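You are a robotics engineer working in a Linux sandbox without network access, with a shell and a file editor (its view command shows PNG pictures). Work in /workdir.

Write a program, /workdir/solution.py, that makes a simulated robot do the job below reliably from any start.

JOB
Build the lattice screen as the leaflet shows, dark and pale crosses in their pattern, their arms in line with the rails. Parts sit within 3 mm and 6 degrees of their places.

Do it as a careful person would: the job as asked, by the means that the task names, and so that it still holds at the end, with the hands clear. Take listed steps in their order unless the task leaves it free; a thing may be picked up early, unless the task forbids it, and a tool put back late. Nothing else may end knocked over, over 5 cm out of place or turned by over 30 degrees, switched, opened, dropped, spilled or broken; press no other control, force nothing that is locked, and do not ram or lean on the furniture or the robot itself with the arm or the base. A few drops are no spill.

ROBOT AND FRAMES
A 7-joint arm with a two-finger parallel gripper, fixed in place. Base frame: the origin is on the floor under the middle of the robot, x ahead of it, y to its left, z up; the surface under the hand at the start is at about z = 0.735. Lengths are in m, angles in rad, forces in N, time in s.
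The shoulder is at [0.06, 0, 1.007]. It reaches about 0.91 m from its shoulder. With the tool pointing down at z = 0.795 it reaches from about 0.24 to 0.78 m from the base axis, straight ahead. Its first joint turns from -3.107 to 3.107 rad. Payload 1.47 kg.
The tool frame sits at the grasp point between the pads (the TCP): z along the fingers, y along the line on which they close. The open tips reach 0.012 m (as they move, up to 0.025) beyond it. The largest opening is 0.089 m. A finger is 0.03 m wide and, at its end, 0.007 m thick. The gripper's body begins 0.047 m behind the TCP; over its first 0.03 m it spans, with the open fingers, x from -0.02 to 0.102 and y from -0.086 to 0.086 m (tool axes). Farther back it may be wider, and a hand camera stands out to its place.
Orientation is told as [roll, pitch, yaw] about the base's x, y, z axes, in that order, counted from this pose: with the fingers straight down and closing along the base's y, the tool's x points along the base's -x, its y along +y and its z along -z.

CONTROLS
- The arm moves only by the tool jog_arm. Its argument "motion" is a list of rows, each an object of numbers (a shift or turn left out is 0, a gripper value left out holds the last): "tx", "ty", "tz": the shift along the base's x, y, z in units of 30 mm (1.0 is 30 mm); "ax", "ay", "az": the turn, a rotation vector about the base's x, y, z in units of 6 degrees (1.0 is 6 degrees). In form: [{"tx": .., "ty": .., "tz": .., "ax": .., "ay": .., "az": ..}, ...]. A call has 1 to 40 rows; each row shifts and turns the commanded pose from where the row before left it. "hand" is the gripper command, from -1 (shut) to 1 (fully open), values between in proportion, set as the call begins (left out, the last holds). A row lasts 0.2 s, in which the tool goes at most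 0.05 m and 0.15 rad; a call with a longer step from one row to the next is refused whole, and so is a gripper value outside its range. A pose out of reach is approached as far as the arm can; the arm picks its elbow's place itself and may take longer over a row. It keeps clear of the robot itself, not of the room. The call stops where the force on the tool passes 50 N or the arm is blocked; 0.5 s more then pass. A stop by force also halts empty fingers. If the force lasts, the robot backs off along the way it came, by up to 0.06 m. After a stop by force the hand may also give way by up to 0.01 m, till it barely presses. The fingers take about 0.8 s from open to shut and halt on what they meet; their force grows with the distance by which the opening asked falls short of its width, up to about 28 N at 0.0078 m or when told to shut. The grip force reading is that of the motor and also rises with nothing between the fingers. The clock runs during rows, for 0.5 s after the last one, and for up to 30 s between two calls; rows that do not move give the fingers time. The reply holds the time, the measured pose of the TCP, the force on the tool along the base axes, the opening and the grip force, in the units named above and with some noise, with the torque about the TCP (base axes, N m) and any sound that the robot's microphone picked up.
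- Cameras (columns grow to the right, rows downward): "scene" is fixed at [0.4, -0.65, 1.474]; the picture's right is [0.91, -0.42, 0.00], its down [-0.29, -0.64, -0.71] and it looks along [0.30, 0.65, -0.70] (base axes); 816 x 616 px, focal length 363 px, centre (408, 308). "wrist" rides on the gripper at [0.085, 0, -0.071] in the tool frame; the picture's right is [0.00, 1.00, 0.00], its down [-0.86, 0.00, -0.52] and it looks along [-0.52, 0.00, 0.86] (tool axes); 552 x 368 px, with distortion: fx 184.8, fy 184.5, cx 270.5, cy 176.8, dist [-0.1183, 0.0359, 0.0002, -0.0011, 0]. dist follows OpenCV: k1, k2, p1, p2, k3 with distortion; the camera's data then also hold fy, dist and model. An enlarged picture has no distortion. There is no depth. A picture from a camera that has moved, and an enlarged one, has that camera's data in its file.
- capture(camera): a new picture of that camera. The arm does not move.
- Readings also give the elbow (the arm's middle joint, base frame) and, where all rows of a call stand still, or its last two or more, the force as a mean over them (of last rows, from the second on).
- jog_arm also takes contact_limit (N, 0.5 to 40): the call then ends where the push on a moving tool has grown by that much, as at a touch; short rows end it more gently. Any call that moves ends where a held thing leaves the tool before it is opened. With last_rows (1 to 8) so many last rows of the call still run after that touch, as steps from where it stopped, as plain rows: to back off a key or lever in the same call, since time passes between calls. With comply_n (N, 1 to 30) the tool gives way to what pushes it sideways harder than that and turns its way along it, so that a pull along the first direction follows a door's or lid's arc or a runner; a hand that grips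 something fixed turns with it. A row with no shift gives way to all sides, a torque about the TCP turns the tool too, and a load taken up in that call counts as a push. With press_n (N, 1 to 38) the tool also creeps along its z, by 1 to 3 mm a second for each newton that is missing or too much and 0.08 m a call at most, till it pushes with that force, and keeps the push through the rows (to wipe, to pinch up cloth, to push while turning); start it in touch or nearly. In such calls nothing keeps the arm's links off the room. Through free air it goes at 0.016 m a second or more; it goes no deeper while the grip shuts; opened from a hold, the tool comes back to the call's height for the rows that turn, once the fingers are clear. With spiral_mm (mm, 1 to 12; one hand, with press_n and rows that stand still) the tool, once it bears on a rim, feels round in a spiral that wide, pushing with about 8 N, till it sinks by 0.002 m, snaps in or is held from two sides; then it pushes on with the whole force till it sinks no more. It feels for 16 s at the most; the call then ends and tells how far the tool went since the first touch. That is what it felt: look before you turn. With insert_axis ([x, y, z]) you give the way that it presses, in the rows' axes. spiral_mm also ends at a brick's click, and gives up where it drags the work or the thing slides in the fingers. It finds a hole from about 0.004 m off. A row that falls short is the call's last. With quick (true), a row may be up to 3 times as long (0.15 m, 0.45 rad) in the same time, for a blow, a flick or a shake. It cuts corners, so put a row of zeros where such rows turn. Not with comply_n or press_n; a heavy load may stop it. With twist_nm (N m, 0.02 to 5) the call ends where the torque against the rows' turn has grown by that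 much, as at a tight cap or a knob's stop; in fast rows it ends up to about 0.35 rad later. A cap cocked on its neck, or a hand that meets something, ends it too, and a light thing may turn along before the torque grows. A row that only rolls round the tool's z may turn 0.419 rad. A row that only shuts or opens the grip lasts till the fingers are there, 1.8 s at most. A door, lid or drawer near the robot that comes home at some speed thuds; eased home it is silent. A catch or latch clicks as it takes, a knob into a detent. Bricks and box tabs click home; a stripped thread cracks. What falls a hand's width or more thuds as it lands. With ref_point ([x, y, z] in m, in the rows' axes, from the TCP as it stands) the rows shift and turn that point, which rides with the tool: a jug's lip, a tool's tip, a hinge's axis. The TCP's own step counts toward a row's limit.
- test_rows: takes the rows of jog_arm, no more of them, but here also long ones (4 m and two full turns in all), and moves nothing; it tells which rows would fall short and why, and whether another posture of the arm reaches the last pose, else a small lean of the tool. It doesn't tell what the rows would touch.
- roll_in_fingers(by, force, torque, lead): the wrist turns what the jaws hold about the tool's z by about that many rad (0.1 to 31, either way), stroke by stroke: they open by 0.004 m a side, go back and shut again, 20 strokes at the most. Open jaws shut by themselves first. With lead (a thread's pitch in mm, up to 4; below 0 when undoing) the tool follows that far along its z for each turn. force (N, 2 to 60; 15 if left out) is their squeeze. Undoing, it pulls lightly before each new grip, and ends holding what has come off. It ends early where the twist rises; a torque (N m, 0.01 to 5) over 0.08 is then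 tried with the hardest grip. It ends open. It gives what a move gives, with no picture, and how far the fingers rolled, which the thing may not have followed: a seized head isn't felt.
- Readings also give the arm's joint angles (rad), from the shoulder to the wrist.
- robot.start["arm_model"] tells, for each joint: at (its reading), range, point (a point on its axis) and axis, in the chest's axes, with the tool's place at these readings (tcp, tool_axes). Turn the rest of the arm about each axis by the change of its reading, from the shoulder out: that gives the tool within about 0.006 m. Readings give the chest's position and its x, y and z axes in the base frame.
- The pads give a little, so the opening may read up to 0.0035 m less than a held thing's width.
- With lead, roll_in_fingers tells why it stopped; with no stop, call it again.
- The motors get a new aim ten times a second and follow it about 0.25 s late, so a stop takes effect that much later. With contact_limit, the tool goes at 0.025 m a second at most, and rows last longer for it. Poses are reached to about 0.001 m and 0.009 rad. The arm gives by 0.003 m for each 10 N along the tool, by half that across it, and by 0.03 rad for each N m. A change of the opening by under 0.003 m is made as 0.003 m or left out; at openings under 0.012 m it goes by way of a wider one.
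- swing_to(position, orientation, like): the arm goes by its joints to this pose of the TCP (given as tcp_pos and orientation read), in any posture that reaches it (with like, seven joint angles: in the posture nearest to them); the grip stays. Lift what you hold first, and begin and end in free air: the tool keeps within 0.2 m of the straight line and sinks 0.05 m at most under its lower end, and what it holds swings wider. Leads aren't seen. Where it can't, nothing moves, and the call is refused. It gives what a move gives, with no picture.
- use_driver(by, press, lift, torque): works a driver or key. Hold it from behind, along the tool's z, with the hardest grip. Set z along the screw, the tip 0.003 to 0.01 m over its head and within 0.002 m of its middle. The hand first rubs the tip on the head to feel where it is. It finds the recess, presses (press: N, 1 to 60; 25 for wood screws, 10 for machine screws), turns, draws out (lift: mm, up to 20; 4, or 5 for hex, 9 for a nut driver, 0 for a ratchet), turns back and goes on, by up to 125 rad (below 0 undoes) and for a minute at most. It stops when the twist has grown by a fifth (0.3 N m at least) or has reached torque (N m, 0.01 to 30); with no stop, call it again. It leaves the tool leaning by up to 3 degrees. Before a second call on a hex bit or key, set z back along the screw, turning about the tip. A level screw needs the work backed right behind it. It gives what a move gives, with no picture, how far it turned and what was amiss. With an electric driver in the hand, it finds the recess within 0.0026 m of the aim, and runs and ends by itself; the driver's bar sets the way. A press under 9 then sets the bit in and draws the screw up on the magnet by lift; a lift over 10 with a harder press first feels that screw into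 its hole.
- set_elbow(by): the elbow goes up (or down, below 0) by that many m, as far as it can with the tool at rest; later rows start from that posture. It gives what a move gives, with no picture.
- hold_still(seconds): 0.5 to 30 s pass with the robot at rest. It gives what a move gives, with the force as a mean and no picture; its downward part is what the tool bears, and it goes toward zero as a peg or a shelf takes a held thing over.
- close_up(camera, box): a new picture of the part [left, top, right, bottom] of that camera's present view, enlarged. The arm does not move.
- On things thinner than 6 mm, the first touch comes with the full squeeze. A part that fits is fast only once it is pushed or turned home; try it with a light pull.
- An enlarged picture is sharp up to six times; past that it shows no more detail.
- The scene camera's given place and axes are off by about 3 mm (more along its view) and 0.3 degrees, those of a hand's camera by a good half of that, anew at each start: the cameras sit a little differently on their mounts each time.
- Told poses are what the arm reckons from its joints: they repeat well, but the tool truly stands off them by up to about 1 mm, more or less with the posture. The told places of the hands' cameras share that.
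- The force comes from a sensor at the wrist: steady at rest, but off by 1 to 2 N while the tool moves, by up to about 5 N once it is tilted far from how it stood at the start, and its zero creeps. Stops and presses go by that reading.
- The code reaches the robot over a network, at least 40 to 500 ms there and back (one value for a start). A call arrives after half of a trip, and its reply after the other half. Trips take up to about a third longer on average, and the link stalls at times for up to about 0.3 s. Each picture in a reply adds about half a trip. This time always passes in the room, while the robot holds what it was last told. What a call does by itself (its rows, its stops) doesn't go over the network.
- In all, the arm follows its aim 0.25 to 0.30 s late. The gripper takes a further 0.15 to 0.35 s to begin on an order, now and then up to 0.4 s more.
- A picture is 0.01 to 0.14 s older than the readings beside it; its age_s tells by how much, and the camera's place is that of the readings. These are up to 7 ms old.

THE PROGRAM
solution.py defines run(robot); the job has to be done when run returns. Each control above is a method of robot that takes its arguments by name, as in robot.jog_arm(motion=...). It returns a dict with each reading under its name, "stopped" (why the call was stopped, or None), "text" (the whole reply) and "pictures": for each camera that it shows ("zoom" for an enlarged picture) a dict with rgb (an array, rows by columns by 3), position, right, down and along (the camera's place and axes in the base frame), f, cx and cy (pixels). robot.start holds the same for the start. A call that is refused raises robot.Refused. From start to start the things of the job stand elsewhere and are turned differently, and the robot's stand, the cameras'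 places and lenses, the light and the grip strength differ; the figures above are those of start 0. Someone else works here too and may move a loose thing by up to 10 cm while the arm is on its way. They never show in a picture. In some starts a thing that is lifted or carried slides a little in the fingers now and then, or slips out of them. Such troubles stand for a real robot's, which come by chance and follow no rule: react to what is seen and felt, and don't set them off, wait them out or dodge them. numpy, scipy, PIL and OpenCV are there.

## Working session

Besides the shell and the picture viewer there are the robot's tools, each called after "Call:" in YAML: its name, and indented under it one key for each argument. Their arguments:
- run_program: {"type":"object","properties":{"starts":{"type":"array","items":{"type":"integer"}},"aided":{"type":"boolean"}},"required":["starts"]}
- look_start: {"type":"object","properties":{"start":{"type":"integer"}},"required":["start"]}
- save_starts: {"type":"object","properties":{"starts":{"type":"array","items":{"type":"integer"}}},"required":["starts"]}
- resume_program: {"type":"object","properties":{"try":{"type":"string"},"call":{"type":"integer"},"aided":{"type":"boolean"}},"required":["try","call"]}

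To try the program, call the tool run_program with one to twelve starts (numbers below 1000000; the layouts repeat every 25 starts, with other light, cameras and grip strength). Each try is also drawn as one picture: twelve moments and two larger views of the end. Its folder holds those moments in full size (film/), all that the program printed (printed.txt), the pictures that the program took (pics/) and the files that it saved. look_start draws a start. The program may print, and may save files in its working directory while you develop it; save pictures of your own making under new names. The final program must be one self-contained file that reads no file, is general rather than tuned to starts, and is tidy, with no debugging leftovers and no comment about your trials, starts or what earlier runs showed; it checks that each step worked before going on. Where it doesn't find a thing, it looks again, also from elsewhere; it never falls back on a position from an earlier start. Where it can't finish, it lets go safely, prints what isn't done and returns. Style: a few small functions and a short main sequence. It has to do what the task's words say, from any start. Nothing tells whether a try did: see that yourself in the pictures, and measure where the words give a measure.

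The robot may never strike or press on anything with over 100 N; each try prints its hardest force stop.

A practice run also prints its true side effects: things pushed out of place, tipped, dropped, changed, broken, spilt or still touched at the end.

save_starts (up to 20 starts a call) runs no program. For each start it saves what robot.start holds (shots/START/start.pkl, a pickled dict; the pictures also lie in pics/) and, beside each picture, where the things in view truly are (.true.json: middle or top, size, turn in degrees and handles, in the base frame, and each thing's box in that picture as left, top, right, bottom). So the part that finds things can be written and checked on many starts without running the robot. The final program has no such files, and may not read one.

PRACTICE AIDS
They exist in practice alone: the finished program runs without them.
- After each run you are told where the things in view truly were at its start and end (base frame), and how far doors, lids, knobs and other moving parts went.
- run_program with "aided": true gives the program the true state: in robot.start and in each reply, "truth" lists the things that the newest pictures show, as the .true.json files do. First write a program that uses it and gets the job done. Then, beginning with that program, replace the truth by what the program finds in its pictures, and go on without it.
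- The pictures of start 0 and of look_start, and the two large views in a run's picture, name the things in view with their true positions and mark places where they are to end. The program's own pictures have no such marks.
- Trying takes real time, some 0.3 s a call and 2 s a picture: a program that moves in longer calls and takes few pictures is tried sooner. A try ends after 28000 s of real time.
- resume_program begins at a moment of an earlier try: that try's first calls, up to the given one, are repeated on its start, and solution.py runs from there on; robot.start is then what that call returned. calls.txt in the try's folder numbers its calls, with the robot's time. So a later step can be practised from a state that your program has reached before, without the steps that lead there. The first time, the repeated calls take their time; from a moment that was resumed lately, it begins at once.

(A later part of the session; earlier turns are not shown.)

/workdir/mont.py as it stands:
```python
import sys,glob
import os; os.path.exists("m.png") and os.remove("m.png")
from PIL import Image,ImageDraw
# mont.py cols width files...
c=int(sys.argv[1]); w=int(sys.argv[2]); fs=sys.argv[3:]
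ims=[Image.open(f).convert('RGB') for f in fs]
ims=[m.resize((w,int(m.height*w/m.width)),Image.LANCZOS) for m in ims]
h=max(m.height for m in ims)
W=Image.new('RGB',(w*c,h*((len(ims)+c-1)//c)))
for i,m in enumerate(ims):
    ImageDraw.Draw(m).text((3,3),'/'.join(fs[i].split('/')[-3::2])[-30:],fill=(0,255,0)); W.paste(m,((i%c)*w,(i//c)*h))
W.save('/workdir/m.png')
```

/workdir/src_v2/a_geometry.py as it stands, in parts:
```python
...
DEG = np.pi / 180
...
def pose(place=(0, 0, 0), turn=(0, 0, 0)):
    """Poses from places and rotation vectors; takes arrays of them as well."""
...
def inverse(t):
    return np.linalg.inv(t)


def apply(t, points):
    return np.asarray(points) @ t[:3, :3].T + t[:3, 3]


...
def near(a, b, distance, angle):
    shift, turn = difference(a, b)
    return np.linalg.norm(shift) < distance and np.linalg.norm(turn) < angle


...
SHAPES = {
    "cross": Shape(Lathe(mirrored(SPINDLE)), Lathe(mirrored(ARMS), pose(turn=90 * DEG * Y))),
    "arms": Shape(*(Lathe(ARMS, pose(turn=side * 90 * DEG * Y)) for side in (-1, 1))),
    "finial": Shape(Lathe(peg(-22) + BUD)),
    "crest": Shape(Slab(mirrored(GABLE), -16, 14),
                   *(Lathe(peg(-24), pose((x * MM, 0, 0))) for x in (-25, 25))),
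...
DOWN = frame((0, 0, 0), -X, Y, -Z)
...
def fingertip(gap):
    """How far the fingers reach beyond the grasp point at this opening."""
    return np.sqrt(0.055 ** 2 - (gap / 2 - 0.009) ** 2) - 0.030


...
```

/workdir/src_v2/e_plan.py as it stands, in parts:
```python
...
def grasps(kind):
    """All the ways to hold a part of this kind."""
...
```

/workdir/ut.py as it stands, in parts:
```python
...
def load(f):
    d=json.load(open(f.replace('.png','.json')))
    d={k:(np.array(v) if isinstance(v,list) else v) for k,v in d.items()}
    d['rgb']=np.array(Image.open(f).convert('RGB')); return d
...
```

View /workdir/m.png

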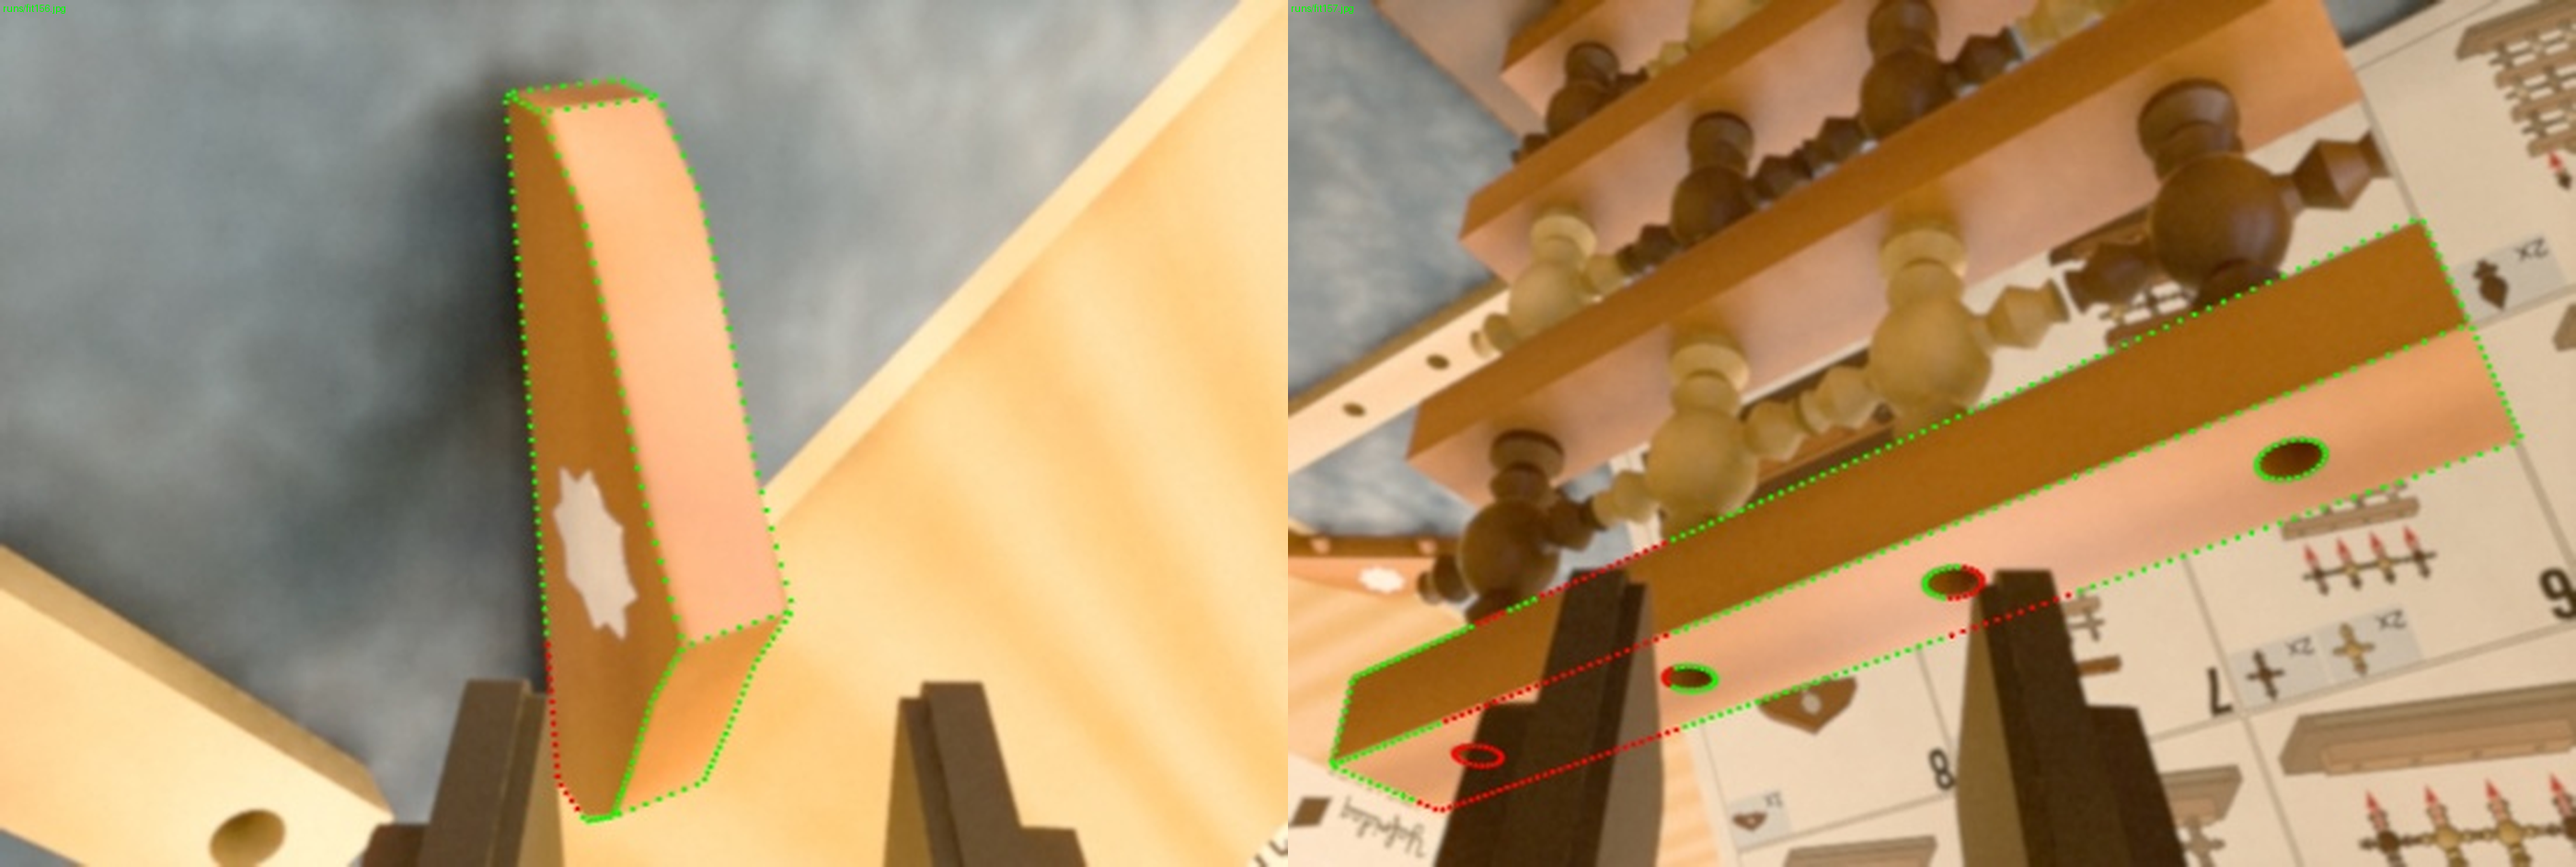

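```bash
cd /workdir; cat sim.py | head -80; cat ut.py | head -60
```

```text
"""Offline planning harness: kinematic stand-in for the robot, perfect vision."""
import sys, pickle, time, os, numpy as np, cv2
import sol_dev as S
from sol_dev import *
import ut
def layout(s):
    if os.path.exists(f'lay{s}.pkl'): return pickle.load(open(f'lay{s}.pkl','rb'))
    L,_=pickle.load(open(f'found{s}.pkl','rb')); tr=ut.truth(s); out=[]; n={}
    for kind,T,sup in L:
        if kind.endswith('rack') or (kind!='foot' and sup<SURE[kind]): continue
        dark=False
        if kind=='cross':
            t=min(tr,key=lambda t:np.linalg.norm(T[:3,3]-t['centre'])); dark=t['name'].startswith('dark')
        out.append((kind,T,dark))
    return out
class FakeArm(Arm):
    def __init__(self,start):
        self.linkage=Linkage(start); self.tool=self.aim=pose(start['tcp_pos'])@DOWN; self.gap=0.089; self.reply={'stopped':None,'force':[0,0,0]}; self.rows=0
    def follow(self,poses,**o):
        self.tool=self.aim=np.array(poses[-1]); self.rows+=len(poses); return True
    def raise_elbow(self): pass
    def grip(self,gap): self.gap=gap or self.width
    def picture_of(self,p): return None
class Fake(Builder):
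    def __init__(self,s):
        start=pickle.load(open(f'shots/{s%25}/start.pkl','rb'))
        Arm0=S.Arm; S.Arm=lambda robot:FakeArm(start); Builder.__init__(self,None); S.Arm=Arm0
        L=layout(s); self.set_foot(L[0][1]); self.slots=leaflet_steps(self.foot); self.story=[]
        for k,T,d in L[1:]:
            t=Thing(k,T,1,d)
            if any(sl.takes(t) for sl in self.missing()): self.loose.append(t)
        self.ground()
    def survey(self): pass
    def refine(self,*a,**k): return True
    def look_at_held(self,*a,**k): self.held.pose=self.arm.tool@self.in_hand
    def lower(self,goal,*a): self.arm.follow([goal@inverse(self.in_hand)]); return True
    def pick(self,thing,where,way):
        self.arm.width=way.width; m=leeway(self.relief(without=thing),where@way.tool,way.opening)
        self.story.append(f"{thing.kind[:3]}{'' if way.firm else '*'}{slant(where@way.tool)/DEG:.0f}/{m*1000:.0f}")
        return Builder.pick(self,thing,where,way)
    def let_go(self,where):
        m=leeway(self.relief(),self.arm.tool,self.grasp.opening)
        self.story[-1]+=f">{'S' if abs(apply(inverse(self.foot.pose),where[:3,3])[:2]).max()<0.08 and where[2,3]>0.79 else 'P'}{slant(self.arm.tool)/DEG:.0f}/{m*1000:.0f}"
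        t=self.held; Builder.let_go(self,where)
        if t.kind=='rail' and slant(where)>0.3: t.pose=levelled(nudged(where,(self.mat.place[2]+0.009-where[2,3])*Z),X)
def top(b,tools=(),px=1100,centre=None,span=1.1):
    im=np.full((px*3//5,px,3),235,np.uint8); I=inverse(b.foot.pose); c=np.array([0,0.05]) if centre is None else apply(I,centre)[:2]
    items=[(t.points,{'mat':(200,210,220),'leaflet':(250,250,250),'rack':(220,200,140),'long rack':(220,200,140),'foot':(150,110,80),'rail':(190,120,70),'crest':(200,60,60),'finial':(60,140,60),'cross':(70,40,20) if t.dark else (240,170,60)}[t.kind]) for t in b.things()]
    items+=[(apply(T,hand_points(g)),(0,0,255)) for T,g in tools]
    for P,col in sorted(items,key=lambda it:it[0][:,2].mean()):
        q=(apply(I,P)[:,:2]-c)*(1,-1)*px/span+(px/2,px*0.3)
        for x,y in np.unique(q.astype(int),axis=0): cv2.circle(im,(int(x),int(y)),0 if col==(0,0,255) else max(1,int(0.0015*px/span)),col,-1)
    return im
if __name__=='__main__':
    for s in eval(sys.argv[1]):
        t=time.time(); b=Fake(s); msg=''
        if len(sys.argv)>2:
            for kind,h in (('crest',0.007),('rail',0.013)):
                th=min((x for x in b.loose if x.kind==kind),key=b.distance_from_screen); b.loose.remove(th)
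                g=b.free_places(th,b.mat_places(kind,LYING)); g=[w for _,w in g if b.distance_from_screen(Thing(kind,w))>0.13]; th.pose=g[np.random.default_rng(s).integers(len(g))]; b.loose.append(th)
        try:
            b.build()
        except Mishap as m: msg=m
        print(s,f'{time.time()-t:.0f}s','open',len(b.open_slots()),msg,'|',*[x for x in b.story if not(x.startswith('cro0/') and '>S0' in x and not x.startswith(('cro0/2>','cro0/4>')))],flush=True)
import json,numpy as np,cv2,glob
from PIL import Image
def load(f):
    d=json.load(open(f.replace('.png','.json')))
    d={k:(np.array(v) if isinstance(v,list) else v) for k,v in d.items()}
    d['rgb']=np.array(Image.open(f).convert('RGB')); return d
def proj(c,P):
    v=np.asarray(P)-c['position']; z=v@c['along']; x=v@c['right']/z; y=v@c['down']/z
    if 'dist' in c:
        k=c['dist']; q=x*x+y*y; r=1+k[0]*q+k[1]*q*q
        x,y=x*r+2*k[2]*x*y+k[3]*(q+2*x*x), y*r+k[2]*(q+2*y*y)+2*k[3]*x*y
    return np.stack([c['cx']+c['f']*x,c['cy']+c.get('fy',c['f'])*y],-1)
def rect(c,O,ex,ey,w,h,res,grid=None):
    xs=np.arange(-w/2,w/2,res); ys=np.arange(h/2,-h/2,-res)
    P=np.array(O)+xs[None,:,None]*np.array(ex)+ys[:,None,None]*np.array(ey)
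    uv=proj(c,P).astype(np.float32)
    im=cv2.remap(c['rgb'],uv[...,0],uv[...,1],cv2.INTER_CUBIC)
    if grid:
        o=im.copy()
        for k in range(-200,200):
            x=int(round((k*grid+w/2)/res)); y=int(round((h/2-k*grid)/res))
            col=(0,255,0) if k%5==0 else (255,255,255)
            cv2.line(o,(x,0),(x,9999),col,1); cv2.line(o,(0,y),(9999,y),col,1)
            if k%5==0:
                cv2.putText(im,f'{k*grid*1000:.0f}',(x+2,12),0,0.45,(0,0,255),1); cv2.putText(im,f'{k*grid*1000:.0f}',(2,y-2),0,0.45,(0,0,255),1)
        im=cv2.addWeighted(im,0.8,o,0.2,0)
    return im
def save(im,f='/workdir/m.png'): Image.fromarray(im).save(f)
def ray(c,u,v): 
    return c['along']+c['right']*(u-c['cx'])/c['f']+c['down']*(v-c['cy'])/c['f']
def at(c,u,v,z):
    d=ray(c,u,v); return c['position']+d*(z-c['position'][2])/d[2]
U=np.array([1,-1,0])/2**.5; V=np.array([1,1,0])/2**.5
B={0:(0,.571),1:(0,.671),2:(0,.521),3:(-.1,.621),4:(-.05,.621),5:(0,.521),6:(.05,.671),7:(-.05,.621),8:(-.15,.571),9:(0,.621),10:(0,.571),11:(-.1,.571)}
def W(s,u,v,z): return U*(B[s][0]+u)+V*(B[s][1]+v)+np.array([0,0,z])
def overlay(S,view,items,half=None,mag=1,centre=None):
    im=np.clip(255*(view.rgb/255)**0.7,0,255).astype(np.uint8)
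    o=np.zeros(2)
    if half:
        c=view.project(items[0][1][:3,3] if centre is None else centre); h=half*view.scale(items[0][1][:3,3]); 
        mag=mag/(2*h); o=c-h
        im=cv2.warpAffine(im,np.array([[mag,0,-o[0]*mag],[0,mag,-o[1]*mag]]),(int(round(2*h*mag)),)*2,flags=cv2.INTER_CUBIC)
    else: im=cv2.warpAffine(im,np.array([[mag,0,0],[0,mag,0.]]),(int(im.shape[1]*mag),int(im.shape[0]*mag)),flags=cv2.INTER_CUBIC)
    for shape,T in items:
        e=shape.outline((S.inverse(T)@view.camera)[:3,3])
        for p in (view.project(S.apply(T,e[:,:3]))-o)*mag:
            if abs(p).max()<5000: cv2.circle(im,tuple(np.round(p*16).astype(int)),10,(0,255,0),-1,cv2.LINE_AA,4)
    return im
def tile(ims,c):
    h=max(i.shape[0] for i in ims); w=max(i.shape[1] for i in ims)
    out=np.zeros((h*((len(ims)+c-1)//c),w*c,3),np.uint8)
    for k,i in enumerate(ims): out[k//c*h:k//c*h+i.shape[0],k%c*w:k%c*w+i.shape[1]]=i
    return out
def truth(s): return json.load(open(f'/workdir/shots/{s}/pics/000_scene.true.json'))['things']
```

```bash
cd /workdir; cat runs/012_start1/printed.txt | tail -20; ls runs/012_start1/film; python - <<'E'
import pickle,numpy as np
np.set_printoptions(suppress=True,precision=4,linewidth=200)
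for k,p,d in pickle.load(open('/workdir/runs/012_start1/lay045.pkl','rb')):
    if k=='crest': print(p)
E
grep -h crest shots/1/pics/000_scene.true.json | head; python - <<'E'
import json
for t in json.load(open('/workdir/shots/1/pics/000_scene.true.json')):
    print(t) if 'crest' in str(t) else None
E
```

```text
Looking again: the cross lies badly in the fingers
Looking again: the fingers met something at the crest
Looking again: no crest can be taken
Looking again: no crest can be taken
Looking again: no crest can be taken
Not done: crest, finial, finial
00_0s.png
01_37s.png
02_72s.png
03_141s.png
04_215s.png
05_277s.png
06_394s.png
07_486s.png
08_679s.png
09_937s.png
10_1045s.png
11_1182s.png
[[-0.1503 -0.9886 -0.0095  0.8171]
 [ 0.9886 -0.1502 -0.0041  0.3293]
 [ 0.0026 -0.01    0.9999  0.7681]
 [ 0.      0.      0.      1.    ]]
{"time_s": 0.0, "things": [{"name": "dark turned cross", "centre": [0.231, 0.449, 0.778], "size": [0.048, 0.02, 0.068], "yaw": -111.0, "tilt": 0, "foot_top_z": [0.744, 0.812], "box": [462, 330, 494, 354]}, {"name": "pale turned cross", "centre": [0.498, 0.178, 0.778], "size": [0.048, 0.02, 0.068], "yaw": -9.0, "tilt": 0, "foot_top_z": [0.744, 0.812], "box": [522, 166, 537, 195]}, {"name": "pale turned cross", "centre": [0.383, 0.414, 0.778], "size": [0.048, 0.02, 0.068], "yaw": -170.0, "tilt": 0, "foot_top_z": [0.744, 0.812], "box": [441, 249, 462, 275]}, {"name": "dark turned cross", "centre": [0.288, 0.385, 0.778], "size": [0.048, 0.02, 0.068], "yaw": -40.0, "tilt": 0, "foot_top_z": [0.744, 0.812], "box": [487, 286, 503, 312]}, {"name": "lattice rail", "centre": [0.284, 0.666, 0.753], "size": [0.2, 0.026, 0.018], "yaw": -45.0, "tilt": 0, "foot_top_z": [0.744, 0.762], "box": [295, 316, 369, 442]}, {"name": "pale turned cross", "centre":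 [0.358, 0.358, 0.778], "size": [0.048, 0.02, 0.068], "yaw": 107.0, "tilt": 0, "foot_top_z": [0.744, 0.812], "box": [476, 248, 498, 275]}, {"name": "dark turned cross", "centre": [0.107, 0.597, 0.778], "size": [0.048, 0.02, 0.068], "yaw": 94.0, "tilt": 0, "foot_top_z": [0.744, 0.812], "box": [410, 451, 444, 476]}, {"name": "dark turned cross", "centre": [0.138, 0.68, 0.778], "size": [0.048, 0.02, 0.068], "yaw": -153.0, "tilt": 0, "foot_top_z": [0.744, 0.812], "box": [343, 454, 374, 484]}, {"name": "pale turned cross", "centre": [0.421, 0.291, 0.778], "size": [0.048, 0.02, 0.068], "yaw": -41.0, "tilt": 0, "foot_top_z": [0.744, 0.812], "box": [494, 211, 509, 238]}, {"name": "lattice rail", "centre": [0.327, 0.765, 0.753], "size": [0.2, 0.026, 0.018], "yaw": 126.0, "tilt": 0, "foot_top_z": [0.744, 0.762], "box": [209, 320, 312, 440]}, {"name": "dark turned cross", "centre": [0.245, 0.641, 0.778], "size": [0.048, 0.02, 0.068], "yaw": -42.0, "tilt": 0, "foot_top_z": [0.744, 0.812], "box": [349, 368, 366, 401]}, {"name": "pale turned cross", "centre": [0.638, 0.098, 0.778], "size": [0.048, 0.02, 0.068], "yaw": 66.0, "tilt": 0, "foot_top_z": [0.744, 0.812], "box": [513, 116, 535, 145]}, {"name": "pale turned cross", "centre": [0.463, 0.316, 0.778], "size": [0.048, 0.02, 0.068], "yaw": -70.0, "tilt": 0, "foot_top_z": [0.744, 0.812], "box": [468, 200, 487, 227]}, {"name": "dark turned cross", "centre": [0.155, 0.547, 0.778], "size": [0.048, 0.02, 0.068], "yaw": 117.0, "tilt": 0, "foot_top_z": [0.744, 0.812], "box": [432, 399, 456, 429]}, {"name": "lattice rail", "centre": [0.659, 0.291, 0.753], "size": [0.2, 0.026, 0.018], "yaw": -45.0, "tilt": 0, "foot_top_z": [0.744, 0.762], "box": [420, 127, 460, 194]}, {"name": "arched crest", "centre": [0.817, 0.329, 0.768], "size": [0.1, 0.014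, 0.048], "yaw": -81.0, "tilt": 0, "foot_top_z": [0.744, 0.792], "box": [376, 106, 415, 132]}]}
```

```bash
cd /workdir; cat > t_c1.py <<'E'
from sim import *
np.set_printoptions(suppress=True,precision=4,linewidth=200)
L=pickle.load(open('runs/012_start1/lay045.pkl','rb'))
P=[p for k,p,d in L if k=='crest'][0]
tool=pose([0.8153,0.3293,0.792],Rotation.from_euler('xyz',[0.52,-0.011,-1.421]).as_rotvec())@DOWN
for w in grasps('crest'):
    T=P@w.tool
    if abs(w.opening-0.03)<1e-4 and near(T,tool,0.02,3*DEG): print(T[:3,3],w.cost, (inverse(T)@tool)[:3,3]*1000, w.tool[:3,3]*1000)
q=apply(inverse(tool)@P,SHAPES['crest'].points)*1000
m=abs(q[:,0])<16
print(fingertip(0.03))
for z in range(-10,40,3):
    s=m&(q[:,2]>=z)&(q[:,2]<z+3)
    if s.any(): print(z,q[s,1].min().round(1),q[s,1].max().round(1))
E
python t_c1.py
```

```text
[0.8163 0.3291 0.7885] 3.8 [ 0.3631  0.978  -3.505 ] [ 0.      0.6627 20.36  ]
0.02467174773134658
-4 -5.5 -2.1
-1 -7.2 3.2
2 -9.0 7.3
5 -10.3 6.7
8 -11.9 5.1
11 -13.3 3.6
14 -14.8 1.4
17 -16.2 -0.1
20 -17.7 -2.9
23 -20.4 -4.4
26 -22.0 -5.8
29 -24.1 -7.3
32 -24.3 -8.7
35 -16.4 -10.1
38 -12.1 -11.9
```

```bash
cd /workdir; grep -nE "PICK|CARRY|MISHAP|missing|found|feet|elbow" runs/012_start5/log.txt | cut -c1-200
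```

```text
33:12 feet [(([0.364, 0.371, 0.769]), (0.45))]
49:56 found 0 cross True [0.3222 0.2769 0.779 ] 0.53 0 45
50:56 found 0 cross True [0.2795 0.2058 0.7791] 0.49 0 54
51:56 found 0 cross False [0.3398 0.1784 0.7795] 0.48 0 154
52:56 found 0 cross False [0.265  0.3142 0.7792] 0.47 0 162
53:56 found 0 cross False [0.3944 0.2202 0.7789] 0.47 0 169
54:56 found 0 cross True [-0.0766  0.5586  0.7457] 0.46 90 65
55:56 found 0 cross True [0.1789 0.4809 0.7791] 0.44 0 52
56:56 found 0 finial False [0.425  0.4753 0.7666] 0.56 0 0
57:56 found 0 crest False [0.6866 0.2777 0.7684] 0.76 0 0
58:56 found 0 rail False [0.224  0.6685 0.754 ] 0.88 1 0
59:56 found 0 cross False [0.4498 0.0088 0.7792] 0.38 0 166
60:56 found 0 cross True [0.0008 0.4697 0.779 ] 0.37 0 50
61:56 found 0 finial False [0.5089 0.052  0.7664] 0.48 2 0
62:56 found 0 cross True [0.0318 0.5638 0.7548] 0.37 89 67
63:56 found 0 cross False [0.7367 0.1993 0.7787] 0.36 0 134
64:56 found 0 cross False [ 0.5972 -0.0212  0.746 ] 0.36 90 188
65:70 missing ['rail', 'rail']
111:100 found 0 rail False [0.5692 0.1593 0.7535] 0.8 1 0
112:124 missing ['rail']
115:124 elbow off [-0.08894462 -0.02955284  0.02885502] [[ 1.74544508  0.43902603 -0.00014162  1.30501494 -0.00164005  1.39648284 -0.52487825]]
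117:124 elbow now [-0.03404462 -0.00845284  0.00395502]
162:163 found 0 rail False [0.1781 0.5592 0.7538] 0.87 1 0
163:163 missing []
166:165 CARRY finial [0.425 0.475 0.767] 266 True
167:165 PICK finial False [0.425  0.4753 0.7667] firm True rolled False cost -0.33 0.02 0.034 slant 0
191:168 PICK cross True [0.3222 0.2769 0.7787] firm True rolled False cost -0.33 0.0203 0.034 slant 0
217:172 PICK cross False [0.265  0.3144 0.7787] firm True rolled False cost -0.33 0.0203 0.034 slant 0
243:176 PICK cross False [0.3941 0.22   0.7787] firm True rolled False cost -0.33 0.0203 0.034 slant 0
269:179 PICK cross True [0.1787 0.4809 0.7787] firm True rolled False cost -0.33 0.0203 0.034 slant 0
311:184 PICK rail False [0.1781 0.5592 0.7538] firm True rolled False cost 0.33 0.026 0.038 slant 1
355:187 PICK cross False [0.4499 0.0089 0.7787] firm True rolled False cost -0.33 0.0203 0.034 slant 0
382:190 PICK cross True [0.2796 0.206  0.7787] firm True rolled False cost -0.33 0.0203 0.034 slant 0
408:194 PICK cross True [0.0009 0.4697 0.7787] firm True rolled False cost -0.33 0.0203 0.034 slant 0
434:198 PICK cross False [0.3398 0.1783 0.7787] firm True rolled False cost -0.33 0.0203 0.034 slant 0
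479:202 PICK rail False [0.569 0.159 0.754] firm True rolled False cost 0.33 0.026 0.038 slant 1
522:205 CARRY cross [0.032 0.564 0.755] 308 True
523:205 PICK cross True [0.0319 0.5637 0.7548] firm False rolled False cost 3.1 0.016 0.03 slant 33
526:205 MISHAP the arm was stopped: stopped in row 28: the arm was blocked (arm near the robot's body); the commanded pose is now the measured one
532:206 elbow off [-0.0680116   0.02817531  0.00809379] [[ 1.07549086 -0.28211574  0.02639274  2.37327519 -0.35904807  0.86667603 -2.01737987]]
534:206 elbow now [-0.0471116   0.02027531  0.00399379]
565:208 elbow off [ 0.00014729 -0.05694655  0.00665207] [[ 0.06595927  0.18165628  0.00027186  1.66402809  0.00725195  1.29785886 -1.57422   ]]
567:208 elbow now [ 0.00114729 -0.02794655  0.00155207]
570:208 elbow off [-0.0037639  -0.05811793  0.00744191] [[-0.0015259   0.1836605  -0.00007736  1.6625666  -0.00203478  1.29330493  1.57465929]]
572:208 elbow now [-0.0009639  -0.03331793  0.00234191]
594:210 missing []
597:212 CARRY cross [0.032 0.564 0.755] 308 True
598:212 PICK cross True [0.0316 0.564  0.7548] firm False rolled False cost 3.1 0.016 0.03 slant 34
612:214 MISHAP the arm was stopped: stopped in row 26: the arm was blocked (arm near the robot's body); the commanded pose is now the measured one
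661:219 elbow off [-0.00842942 -0.0853246   0.01723934] [[-0.00355382  0.18558235  0.00008012  1.65777454  0.00209376  1.30017126  1.56866872]]
663:219 elbow now [-0.00132942 -0.0324246   0.00223934]
685:221 missing []
689:222 PICK cross True [0.0789 0.538  0.783 ] firm True rolled False cost -0.33 0.0203 0.034 slant 0
715:226 PICK cross False [0.7368 0.1995 0.7787] firm True rolled False cost -0.33 0.0203 0.034 slant 0
740:230 CARRY cross [ 0.597 -0.021  0.746] 308 True
741:230 PICK cross False [ 0.5972 -0.0212  0.7458] firm False rolled False cost 2.4 0.016 0.028 slant 60
765:235 PICK cross False [0.5319 0.0861 0.7827] firm True rolled False cost -0.33 0.0203 0.034 slant 0
790:239 CARRY cross [-0.077  0.559  0.747] 308 True
791:239 PICK cross True [-0.0766  0.5586  0.7465] firm False rolled False cost 2.4 0.016 0.028 slant 60
799:239 MISHAP the fingers met something at the cross
803:240 elbow off [-0.199299   -0.00391871  0.05212812] [[ 0.69010828 -0.30955883 -0.02566657  2.31155735  0.33065297  0.95039972  2.05733474]]
805:240 elbow now [-0.158399   -0.03511871  0.02722812]
808:240 elbow off [-0.2283816  -0.05952675  0.07886157] [[ 0.89845675 -0.31387149  0.00160687  2.25311807 -0.02026507  1.00667038 -0.11322776]]
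810:240 elbow now [-0.1782816  -0.06742675  0.04196157]
812:240 elbow off [-0.22145791 -0.07130221  0.07214653] [[ 0.94154489 -0.32603963  0.00756026  2.26667758 -0.09161968  1.00094317 -0.64177877]]
814:240 elbow now [-0.22145791 -0.07130221  0.07214653]
816:240 elbow off [-0.23876541 -0.07257371  0.08564204] [[ 0.94433317 -0.33917291  0.00856915  2.28572742 -0.09928047  0.99062247 -0.70038759]]
818:240 elbow now [-0.23876541 -0.07257371  0.08564204]
820:240 elbow off [-0.24439421 -0.07353088  0.09063319] [[ 0.94181228 -0.34347295  0.0083137   2.28908906 -0.09505449  0.99036658 -0.72325179]]
822:240 elbow now [-0.24439421 -0.07353088  0.09063319]
824:240 elbow off [-0.2481046  -0.07453781  0.0933342 ] [[ 0.94484275 -0.34746592  0.0093458   2.29387573 -0.10567698  0.98956568 -0.73181813]]
826:240 elbow now [-0.2481046  -0.07453781  0.0933342 ]
827:240 MISHAP the arm did not reach its aim: None
831:240 elbow off [-0.20250081  0.00417664  0.05764703] [[ 0.69214563 -0.29271571 -0.02616753  2.35035909  0.34747901  0.89523237  2.03664174]]
833:240 elbow now [-0.16260081 -0.02492336  0.03164703]
836:240 elbow off [-0.23069334 -0.05962593  0.08080242] [[ 0.89713279 -0.31532438  0.0016736   2.25110171 -0.02108216  1.01217876 -0.11024651]]
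838:240 elbow now [-0.16569334 -0.07192593  0.03560242]
840:240 elbow off [-0.20989648 -0.0704744   0.0635266 ] [[ 0.93909542 -0.3218995   0.0068901   2.25907528 -0.08489857  1.00756711 -0.59507701]]
842:240 elbow now [-0.20989648 -0.0704744   0.0635266 ]
844:240 elbow off [-0.22216305 -0.07202636  0.07351766] [[ 0.94215704 -0.32441692  0.0077385   2.26310929 -0.094978    1.01027535 -0.63168674]]
846:240 elbow now [-0.22216305 -0.07202636  0.07351766]
848:240 elbow off [-0.23882386 -0.07273204  0.08579604] [[ 0.94208244 -0.3401291   0.00872317  2.28555677 -0.10067025  0.98988591 -0.69765943]]
850:240 elbow now [-0.23882386 -0.07273204  0.08579604]
852:240 elbow off [-0.24476305 -0.07310476  0.09033191] [[ 0.94174185 -0.34551767  0.00862088  2.29066871 -0.09803729  0.99089673 -0.72280404]]
854:240 elbow now [-0.24476305 -0.07310476  0.09033191]
855:240 MISHAP the arm did not reach its aim: None
859:241 elbow off [-0.20087914  0.00244685  0.05799354] [[ 0.69562029 -0.28529942 -0.02489374  2.34749884  0.33877443  0.89459824  2.04539544]]
861:241 elbow now [-0.16107914 -0.02655315  0.03169354]
864:241 elbow off [-0.22647478 -0.05961775  0.0781465 ] [[ 0.89713152 -0.30922666  0.00174389  2.24354093 -0.0225024   1.0182338  -0.11654082]]
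866:241 elbow now [-0.17657478 -0.06741775  0.0412465 ]
868:241 elbow off [-0.20730494 -0.07164578  0.06163307] [[ 0.93840586 -0.3193928   0.00738408  2.25460887 -0.09206666  1.0127665  -0.5795968 ]]
870:241 elbow now [-0.20750494 -0.07174578  0.06263307]
872:241 elbow off [-0.21706459 -0.070876    0.06943538] [[ 0.94014688 -0.32400989  0.00778047  2.26315007 -0.09542685  1.00791903 -0.61695023]]
874:241 elbow now [-0.21706459 -0.070876    0.06943538]
876:241 elbow off [-0.24031539 -0.07323711  0.08780056] [[ 0.94311546 -0.33794682  0.00890708  2.28118058 -0.10428729  0.99962456 -0.70236932]]
878:241 elbow now [-0.23941539 -0.07323711  0.08690056]
880:241 elbow off [-0.247358   -0.07379913  0.09126171] [[ 0.94230956 -0.3488985   0.00943582  2.29571296 -0.1060866   0.98749867 -0.72669704]]
882:241 elbow now [-0.246358   -0.07379913  0.09136171]
883:241 MISHAP the arm did not reach its aim: None
```

```bash
cd /workdir; for s in 5 2; do grep -n -B4 -A4 "robot's body" runs/012_start$s/log.txt | grep -v "^--" | cut -c1-230; echo; done
```

```text
521-205 MISFIT cross 1.3 0.4 [0.312  0.425  0.8745]
522-205 CARRY cross [0.032 0.564 0.755] 308 True
523-205 PICK cross True [0.0319 0.5637 0.7548] firm False rolled False cost 3.1 0.016 0.03 slant 33
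524-205     783.4 [0.2999, 0.3606, 0.9795] [0.002, -0.351, 0.187] F [0.5, -0.5, 2.0] gap 0.0301 j -0.223 -1.955 None
525:205     789.7 [-0.0094, 0.5928, 0.8708] [0.262, -0.505, -1.016] F [0.7, -1.6, 0.8] gap 0.0301 j -0.028 -0.307 stopped in row 28: the arm was blocked (arm near the robot's body); the commanded pose is now the measured one
526:205 MISHAP the arm was stopped: stopped in row 28: the arm was blocked (arm near the robot's body); the commanded pose is now the measured one
527-205     791.5 [-0.0204, 0.6016, 0.8982] [0.265, -0.501, -1.017] F [1.4, -1.3, 2.0] gap 0.0301 j 0.033 -0.319 None
528-205     792.8 [-0.0182, 0.6026, 0.92] [0.265, -0.497, -1.018] F [1.4, -1.3, 2.0] gap 0.0301 j 0.028 -0.347 None
529-206     801.4 [0.3707, 0.3063, 0.9836] [0.005, -0.344, 1.576] F [-0.2, 0.4, 1.9] gap 0.0301 j -0.414 2.147 None
530-206     802.3 [0.3667, 0.3061, 0.9796] [-0.005, -0.353, 1.58] F [0.1, 0.5, 1.9] gap 0.0301 j -0.407 2.147 None
607-212     897.3 [0.0069, 0.5899, 0.7723] [0.299, -0.504, -1.07] F [1.2, -0.9, 2.5] gap 0.0152 j 0.265 -0.101 None
608-212     898.9 [0.0069, 0.5906, 0.794] [0.299, -0.504, -1.07] F [1.3, -1.2, 2.4] gap 0.0152 j 0.269 -0.117 None
609-214 held cross ((0.79), ([-0.1, -0.5, -0.2]), ([ 0.3, -1.1,  1. ])) ((0.8), ([ 0. , -0.6, -0.4]), ([ 0.4, -1.1,  1. ])) 
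610-214 fit133
611:214     906.8 [0.0542, 0.5504, 0.8437] [0.51, 0.908, -2.822] F [1.1, -3.0, 3.6] gap 0.0152 j 0.058 2.058 stopped in row 26: the arm was blocked (arm near the robot's body); the commanded pose is now the measured one
612:214 MISHAP the arm was stopped: stopped in row 26: the arm was blocked (arm near the robot's body); the commanded pose is now the measured one
613-214     909.1 [0.0546, 0.5502, 0.8539] [0.51, 0.908, -2.822] F [0.8, -3.0, 3.5] gap 0.0152 j 0.058 2.047 None
614-215     911.4 [0.0614, 0.5431, 0.8436] [0.037, 1.068, 2.908] F [1.0, -3.5, 3.8] gap 0.0152 j 0.072 2.421 None
615-215     912.4 [0.0613, 0.5431, 0.8437] [0.038, 1.068, 2.909] F [1.1, -3.4, 3.8] gap 0.0152 j 0.072 2.419 None
616-216 held cross ((0.77), ([-0.1,  0.3, -0.1]), ([-0.1,  0.3,  0.1])) ((0.77), ([ 0. ,  0.3, -0.2]), ([-0.1,  0.3,  0. ])) 
620-216 lowered, high by [-0.3 -0.1  0.1]
621-216     919.9 [0.0611, 0.5435, 0.8178] [0.03, 1.061, 2.909] F [1.1, -3.2, 4.0] gap 0.0301 j 0.072 2.449 None
622-216     921.9 [0.023, 0.5544, 0.8401] [0.028, 1.061, 2.909] F [1.0, -3.2, 4.0] gap 0.0301 j 0.178 2.431 None
623-216 refine cross 0.79 [-0.4  0.  -0.1] [-0.1  0.1 -3.1] fit135
624:216     923.9 [0.0039, 0.5587, 0.851] [0.028, 1.061, 2.909] F [0.8, -3.1, 3.8] gap 0.0301 j 0.246 2.421 stopped in row 5: the arm was blocked (arm near the robot's body); the commanded pose is now the measured one
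625-216     925.2 [0.0045, 0.5586, 0.8708] [0.03, 1.061, 2.909] F [0.9, -3.2, 3.6] gap 0.0301 j 0.243 2.398 None
626-216     930.8 [0.3672, 0.3049, 0.9784] [0.0, -0.349, 1.585] F [-0.1, 0.5, 2.3] gap 0.0301 j -0.063 2.03 None
627-216     931.8 [0.3673, 0.3051, 0.9787] [0.0, -0.347, 1.586] F [-0.2, 0.6, 2.0] gap 0.0301 j -0.063 2.03 None
628-216     940.5 [0.299, 0.3596, 0.9786] [-0.002, -0.351, 0.19] F [0.6, -0.5, 2.6] gap 0.0301 j -0.22 -1.958 None
794-239     1165.0 [-0.052, 0.4759, 0.7928] [-0.085, 1.044, -1.374] F [-2.0, -0.3, 3.8] gap 0.0275 j -0.18 0.15 None
795-239     1166.0 [-0.0521, 0.4758, 0.7931] [-0.085, 1.044, -1.372] F [-2.0, -0.2, 3.8] gap 0.0275 j -0.182 0.15 None
796-239 refine cross 0.75 [ 0.5 -0.1 -1. ] [ 0.4 -2.1 -0.1] fit173
797-239     1167.6 [-0.0579, 0.4919, 0.7823] [-0.012, 1.039, -1.311] F [-1.8, -0.4, 3.5] gap 0.0275 j -0.173 0.122 None
798:239     1168.5 [-0.0578, 0.4916, 0.7823] [-0.014, 1.038, -1.311] F [-1.8, -0.2, 3.6] gap 0.0275 j -0.173 0.122 stopped in row 1: the arm was blocked (arm near the robot's body); the commanded pose is now the measured one
799-239 MISHAP the fingers met something at the cross
800-239     1170.3 [-0.0501, 0.4667, 0.7973] [-0.014, 1.038, -1.311] F [-2.0, -0.4, 3.7] gap 0.0275 j -0.176 0.108 None
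801-239     1171.4 [-0.0494, 0.4665, 0.8168] [-0.014, 1.038, -1.311] F [-1.7, -0.2, 3.7] gap 0.0275 j -0.182 0.101 None
802-240     1180.5 [0.3657, 0.3049, 1.0092] [0.002, -0.348, 1.581] F [-0.4, 0.7, 2.3] gap 0.0275 j -1.6 -0.431 None

687-147     884.0 [0.0211, 0.5158, 0.9028] [-0.094, 0.777, -0.766] F [-0.3, 0.0, -1.3] gap 0.0276 j -0.944 -1.936 None
688-147 elbow now [ 0.03436819 -0.00496467  0.00254798]
689-147     885.9 [0.0071, 0.5236, 0.8064] [0.018, 0.784, -0.618] F [-0.1, 0.2, -1.0] gap 0.0276 j -0.677 -2.314 None
690-148 refine cross 0.76 [-0.5  0.1 -0.4] [-0.3  0.5 -0.1] fit127
691:148     887.2 [0.0021, 0.5245, 0.8009] [0.009, 0.784, -0.621] F [-0.6, -0.1, -0.9] gap 0.0276 j -0.661 -2.316 stopped in row 2: the arm was blocked (arm near the robot's body); the commanded pose is now the measured one
692:148 MISHAP the arm did not reach its aim: stopped in row 2: the arm was blocked (arm near the robot's body); the commanded pose is now the measured one
693-148     888.8 [0.0205, 0.5122, 0.8218] [0.011, 0.783, -0.623] F [-0.4, 0.1, -1.4] gap 0.0276 j -0.696 -2.29 None
694-148     889.9 [0.0213, 0.5128, 0.8418] [0.011, 0.783, -0.623] F [-0.5, -0.1, -1.2] gap 0.0276 j -0.707 -2.232 None
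695-148     896.8 [0.0699, 0.4691, 0.9349] [-0.496, -0.272, -3.04] F [-0.4, -0.4, -1.4] gap 0.0276 j -0.473 0.948 None
696-148     903.2 [0.3683, 0.3059, 1.0085] [0.002, -0.347, 1.583] F [-0.5, 0.0, -1.2] gap 0.0276 j -0.55 2.232 None
781-157     1005.4 [0.0145, 0.5058, 0.8284] [0.059, -0.82, -0.644] F [-0.2, -0.1, -1.1] gap 0.0152 j 0.016 -0.492 None
782-157     1008.4 [0.0147, 0.5055, 0.8151] [0.06, -0.82, -0.642] F [-0.4, -0.5, -0.3] gap 0.0152 j 0.019 -0.482 stopped in row 12: the force on the tool changed by as much as was asked; the commanded pose now lies on the row's li
783-157 lowered, high by [0.2 0.6 0.5]
784-157     1009.6 [0.0147, 0.5055, 0.8151] [0.06, -0.82, -0.642] F [-0.3, -0.3, -0.9] gap 0.028 j 0.019 -0.482 None
785:157     1010.6 [0.0114, 0.5075, 0.8192] [0.061, -0.818, -0.644] F [-0.5, 0.2, -1.0] gap 0.028 j 0.021 -0.483 stopped in row 3: the arm was blocked (arm near the robot's body); the commanded pose is now the measured one
786:157 MISHAP the arm did not reach its aim: stopped in row 3: the arm was blocked (arm near the robot's body); the commanded pose is now the measured one
787:157     1011.6 [0.0094, 0.5093, 0.8219] [0.059, -0.82, -0.644] F [-0.6, -0.1, -1.0] gap 0.028 j 0.023 -0.487 stopped in row 3: the arm was blocked (arm near the robot's body); the commanded pose is now the measured one
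788-157     1012.8 [0.009, 0.5094, 0.8418] [0.059, -0.82, -0.642] F [-0.4, -0.1, -1.5] gap 0.028 j 0.024 -0.503 None
789-158     1018.4 [0.1512, 0.3768, 0.9305] [0.166, -0.103, -2.843] F [-0.4, -0.1, -0.9] gap 0.028 j -0.222 1.04 None
790-158     1023.5 [0.365, 0.3033, 1.0082] [0.0, -0.351, 1.584] F [-0.5, -0.2, -1.2] gap 0.028 j -0.459 2.203 None
791-158     1024.3 [0.3663, 0.3059, 1.009] [0.0, -0.351, 1.578] F [-0.3, -0.2, -1.0] gap 0.028 j -0.457 2.208 None
```

```bash
cd /workdir; ls runs/012_start5/film; python mont.py 2 900 runs/012_start5/film/08*.png runs/012_start5/film/09*.png runs/012_start5/film/10*.png runs/012_start5/film/11*.png; grep -l "robot's body" runs/*/log.txt
```

```text
00_0s.png
01_40s.png
02_84s.png
03_107s.png
04_182s.png
05_281s.png
06_415s.png
07_577s.png
08_801s.png
09_940s.png
10_1107s.png
11_1258s.png
runs/012_start2/log.txt
runs/012_start5/log.txt
```

View /workdir/m.png

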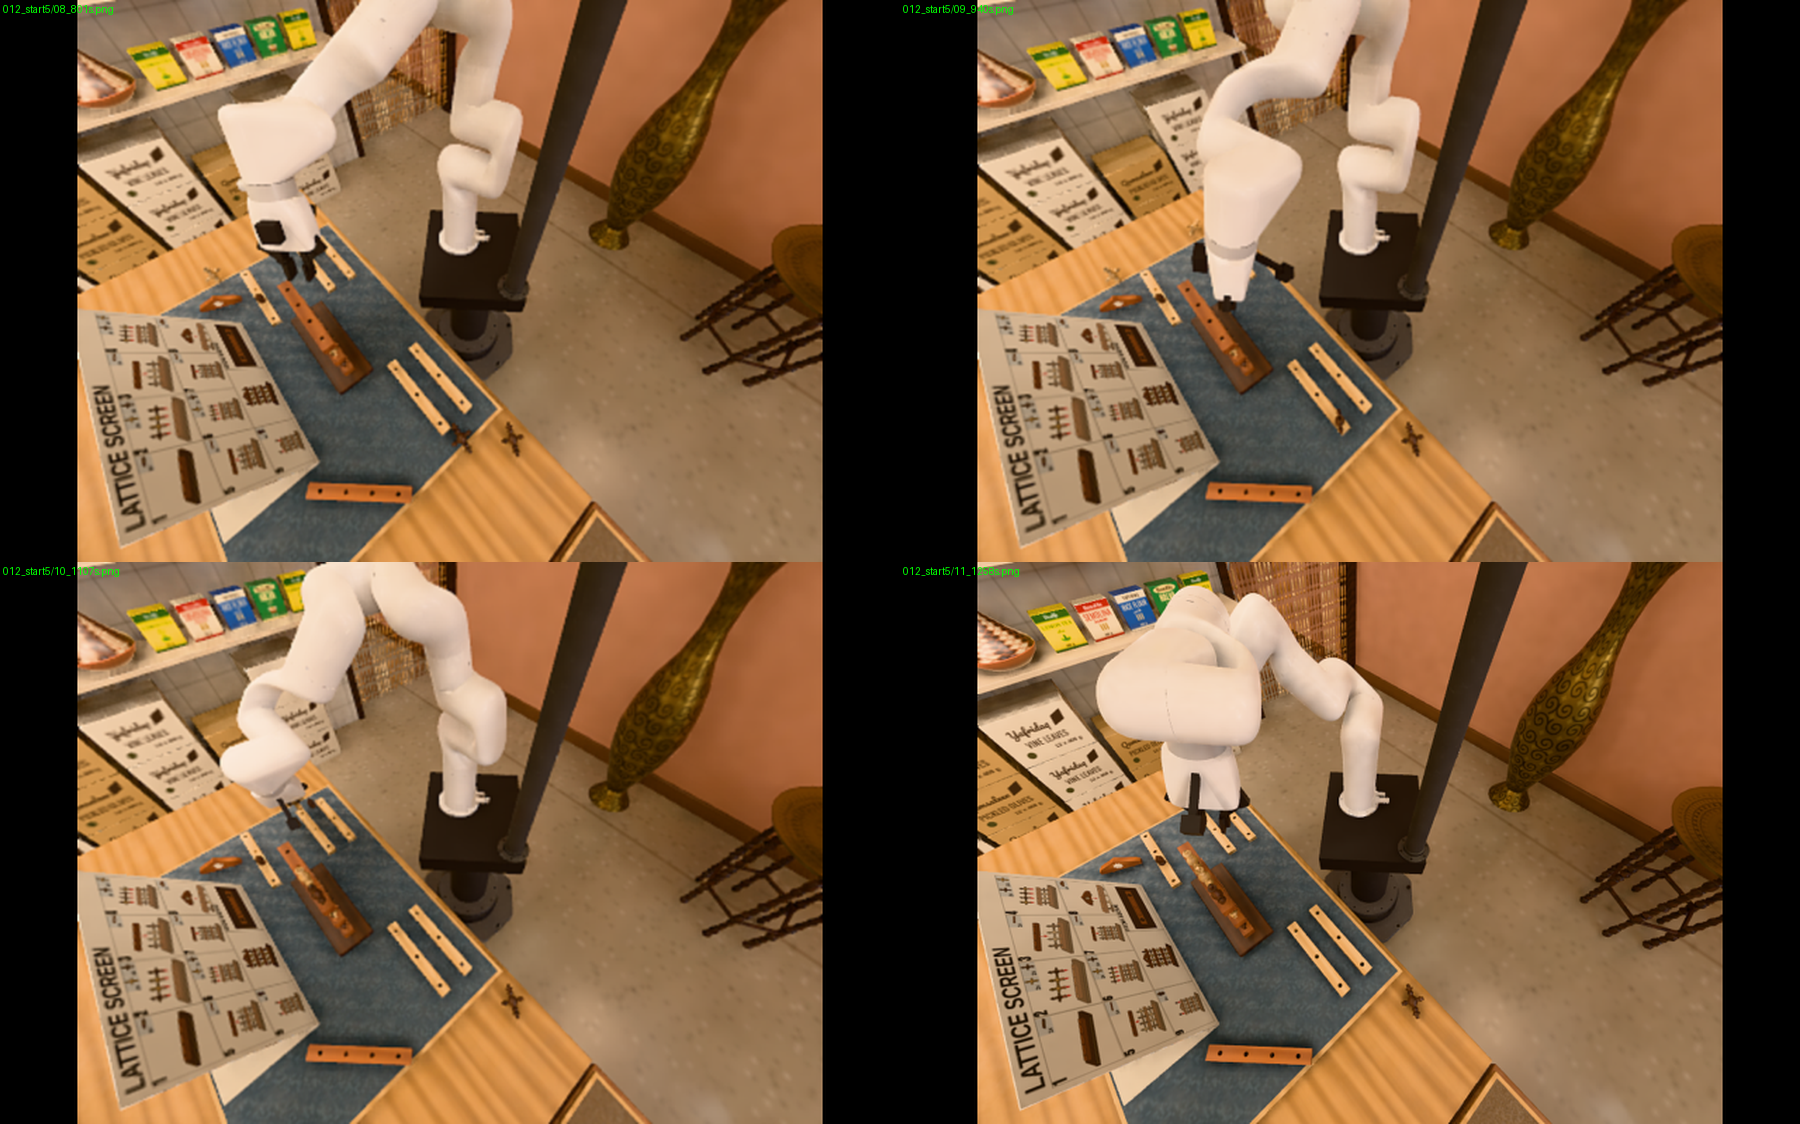

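```bash
cd /workdir; python mont.py 2 816 shots/5/pics/000_scene.png shots/2/pics/000_scene.png shots/0/pics/000_scene.png shots/8/pics/000_scene.png; for s in 0 2 5 8; do python -c "
import json;d=json.load(open('shots/$s/pics/000_scene.json'));print({k:v for k,v in d.items()})"; done; python - <<'E'
import pickle
s=pickle.load(open('/workdir/shots/5/start.pkl','rb'))
print(s['arm_model']); print(s['text'][:1500]); print(s.keys())
E
```

```text
{'position': [0.4, -0.65, 1.474], 'right': [0.9086, -0.4177, 0.0], 'down': [-0.2925, -0.6362, -0.714], 'along': [0.2982, 0.6487, -0.7002], 'f': 362.9, 'cx': 408.0, 'cy': 308.0, 'age_s': 0.054}
{'position': [0.05, 0.65, 1.314], 'right': [-0.7299, -0.6836, 0.0], 'down': [-0.59, 0.6299, -0.5051], 'along': [0.3453, -0.3686, -0.8631], 'f': 273.5, 'cx': 408.0, 'cy': 308.0, 'age_s': 0.11}
{'position': [0.05, 0.65, 1.474], 'right': [-0.9986, -0.0524, 0.0], 'down': [-0.0433, 0.8268, -0.5608], 'along': [0.0294, -0.5601, -0.8279], 'f': 334.1, 'cx': 408.0, 'cy': 308.0, 'age_s': 0.061}
{'position': [0.4, -0.65, 1.474], 'right': [0.9891, 0.1473, 0.0], 'down': [0.0894, -0.6006, -0.7946], 'along': [-0.117, 0.7859, -0.6072], 'f': 419.7, 'cx': 408.0, 'cy': 308.0, 'age_s': 0.092}
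{'at': [1.2144, -0.62099, -0.59271, 2.14326, -0.33022, 1.53659, -2.41466], 'range': [[-3.05433, 3.05433], [-2.02458, 2.05949], [-3.05433, 3.05433], [-0.05236, 3.15905], [-3.05433, 3.05433], [-1.65806, 3.10669], [-3.05433, 3.05433]], 'point': [[0.06, 0.0, 0.0], [0.06, 0.0, 0.0], [0.0005, -0.1598, 0.2383], [0.0404, -0.1368, 0.2636], [0.3151, 0.0731, 0.3249], [0.3151, 0.0731, 0.3249], [0.3719, 0.1235, 0.2278]], 'axis': [[0.0, 0.0, 1.0], [-0.9372, 0.3488, 0.0], [-0.203, -0.5453, 0.8133], [-0.6188, 0.7151, 0.3251], [0.7478, 0.663, -0.035], [-0.6633, 0.7483, 0.0011], [-0.0013, 0.0003, -1.0]], 'slides': [False, False, False, False, False, False, False], 'tcp': [0.3717, 0.1236, 0.078], 'tool_axes': [[-1.0, 0.0017, 0.0013], [0.0017, 1.0, 0.0003], [-0.0013, 0.0003, -1.0]]}
clock: 0.0
tcp_pos: [0.3717, 0.1234, 1.0851]
orientation: [0.0, 0.002, -0.002]
force: [0.0, 0.1, 0.0]
torque: [-0.01, 0.0, 0.0]
finger_gap: 0.0888
grip_force: 0.1
joint angles: [1.215, -0.621, -0.593, 2.143, -0.33, 1.536, -2.414]
elbow: [0.0402, -0.137, 1.2711]
chest position: [-0.0001, 0.0, 1.007]
chest axes: [[1.0, 0.0002, 0.0], [-0.0002, 1.0, 0.0], [0.0, 0.0, 1.0]]
dict_keys(['stopped', 'text', 'clock', 'tcp_pos', 'orientation', 'force', 'torque', 'finger_gap', 'grip_force', 'joint angles', 'elbow', 'chest position', 'chest axes', 'pictures', 'arm_model'])
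```

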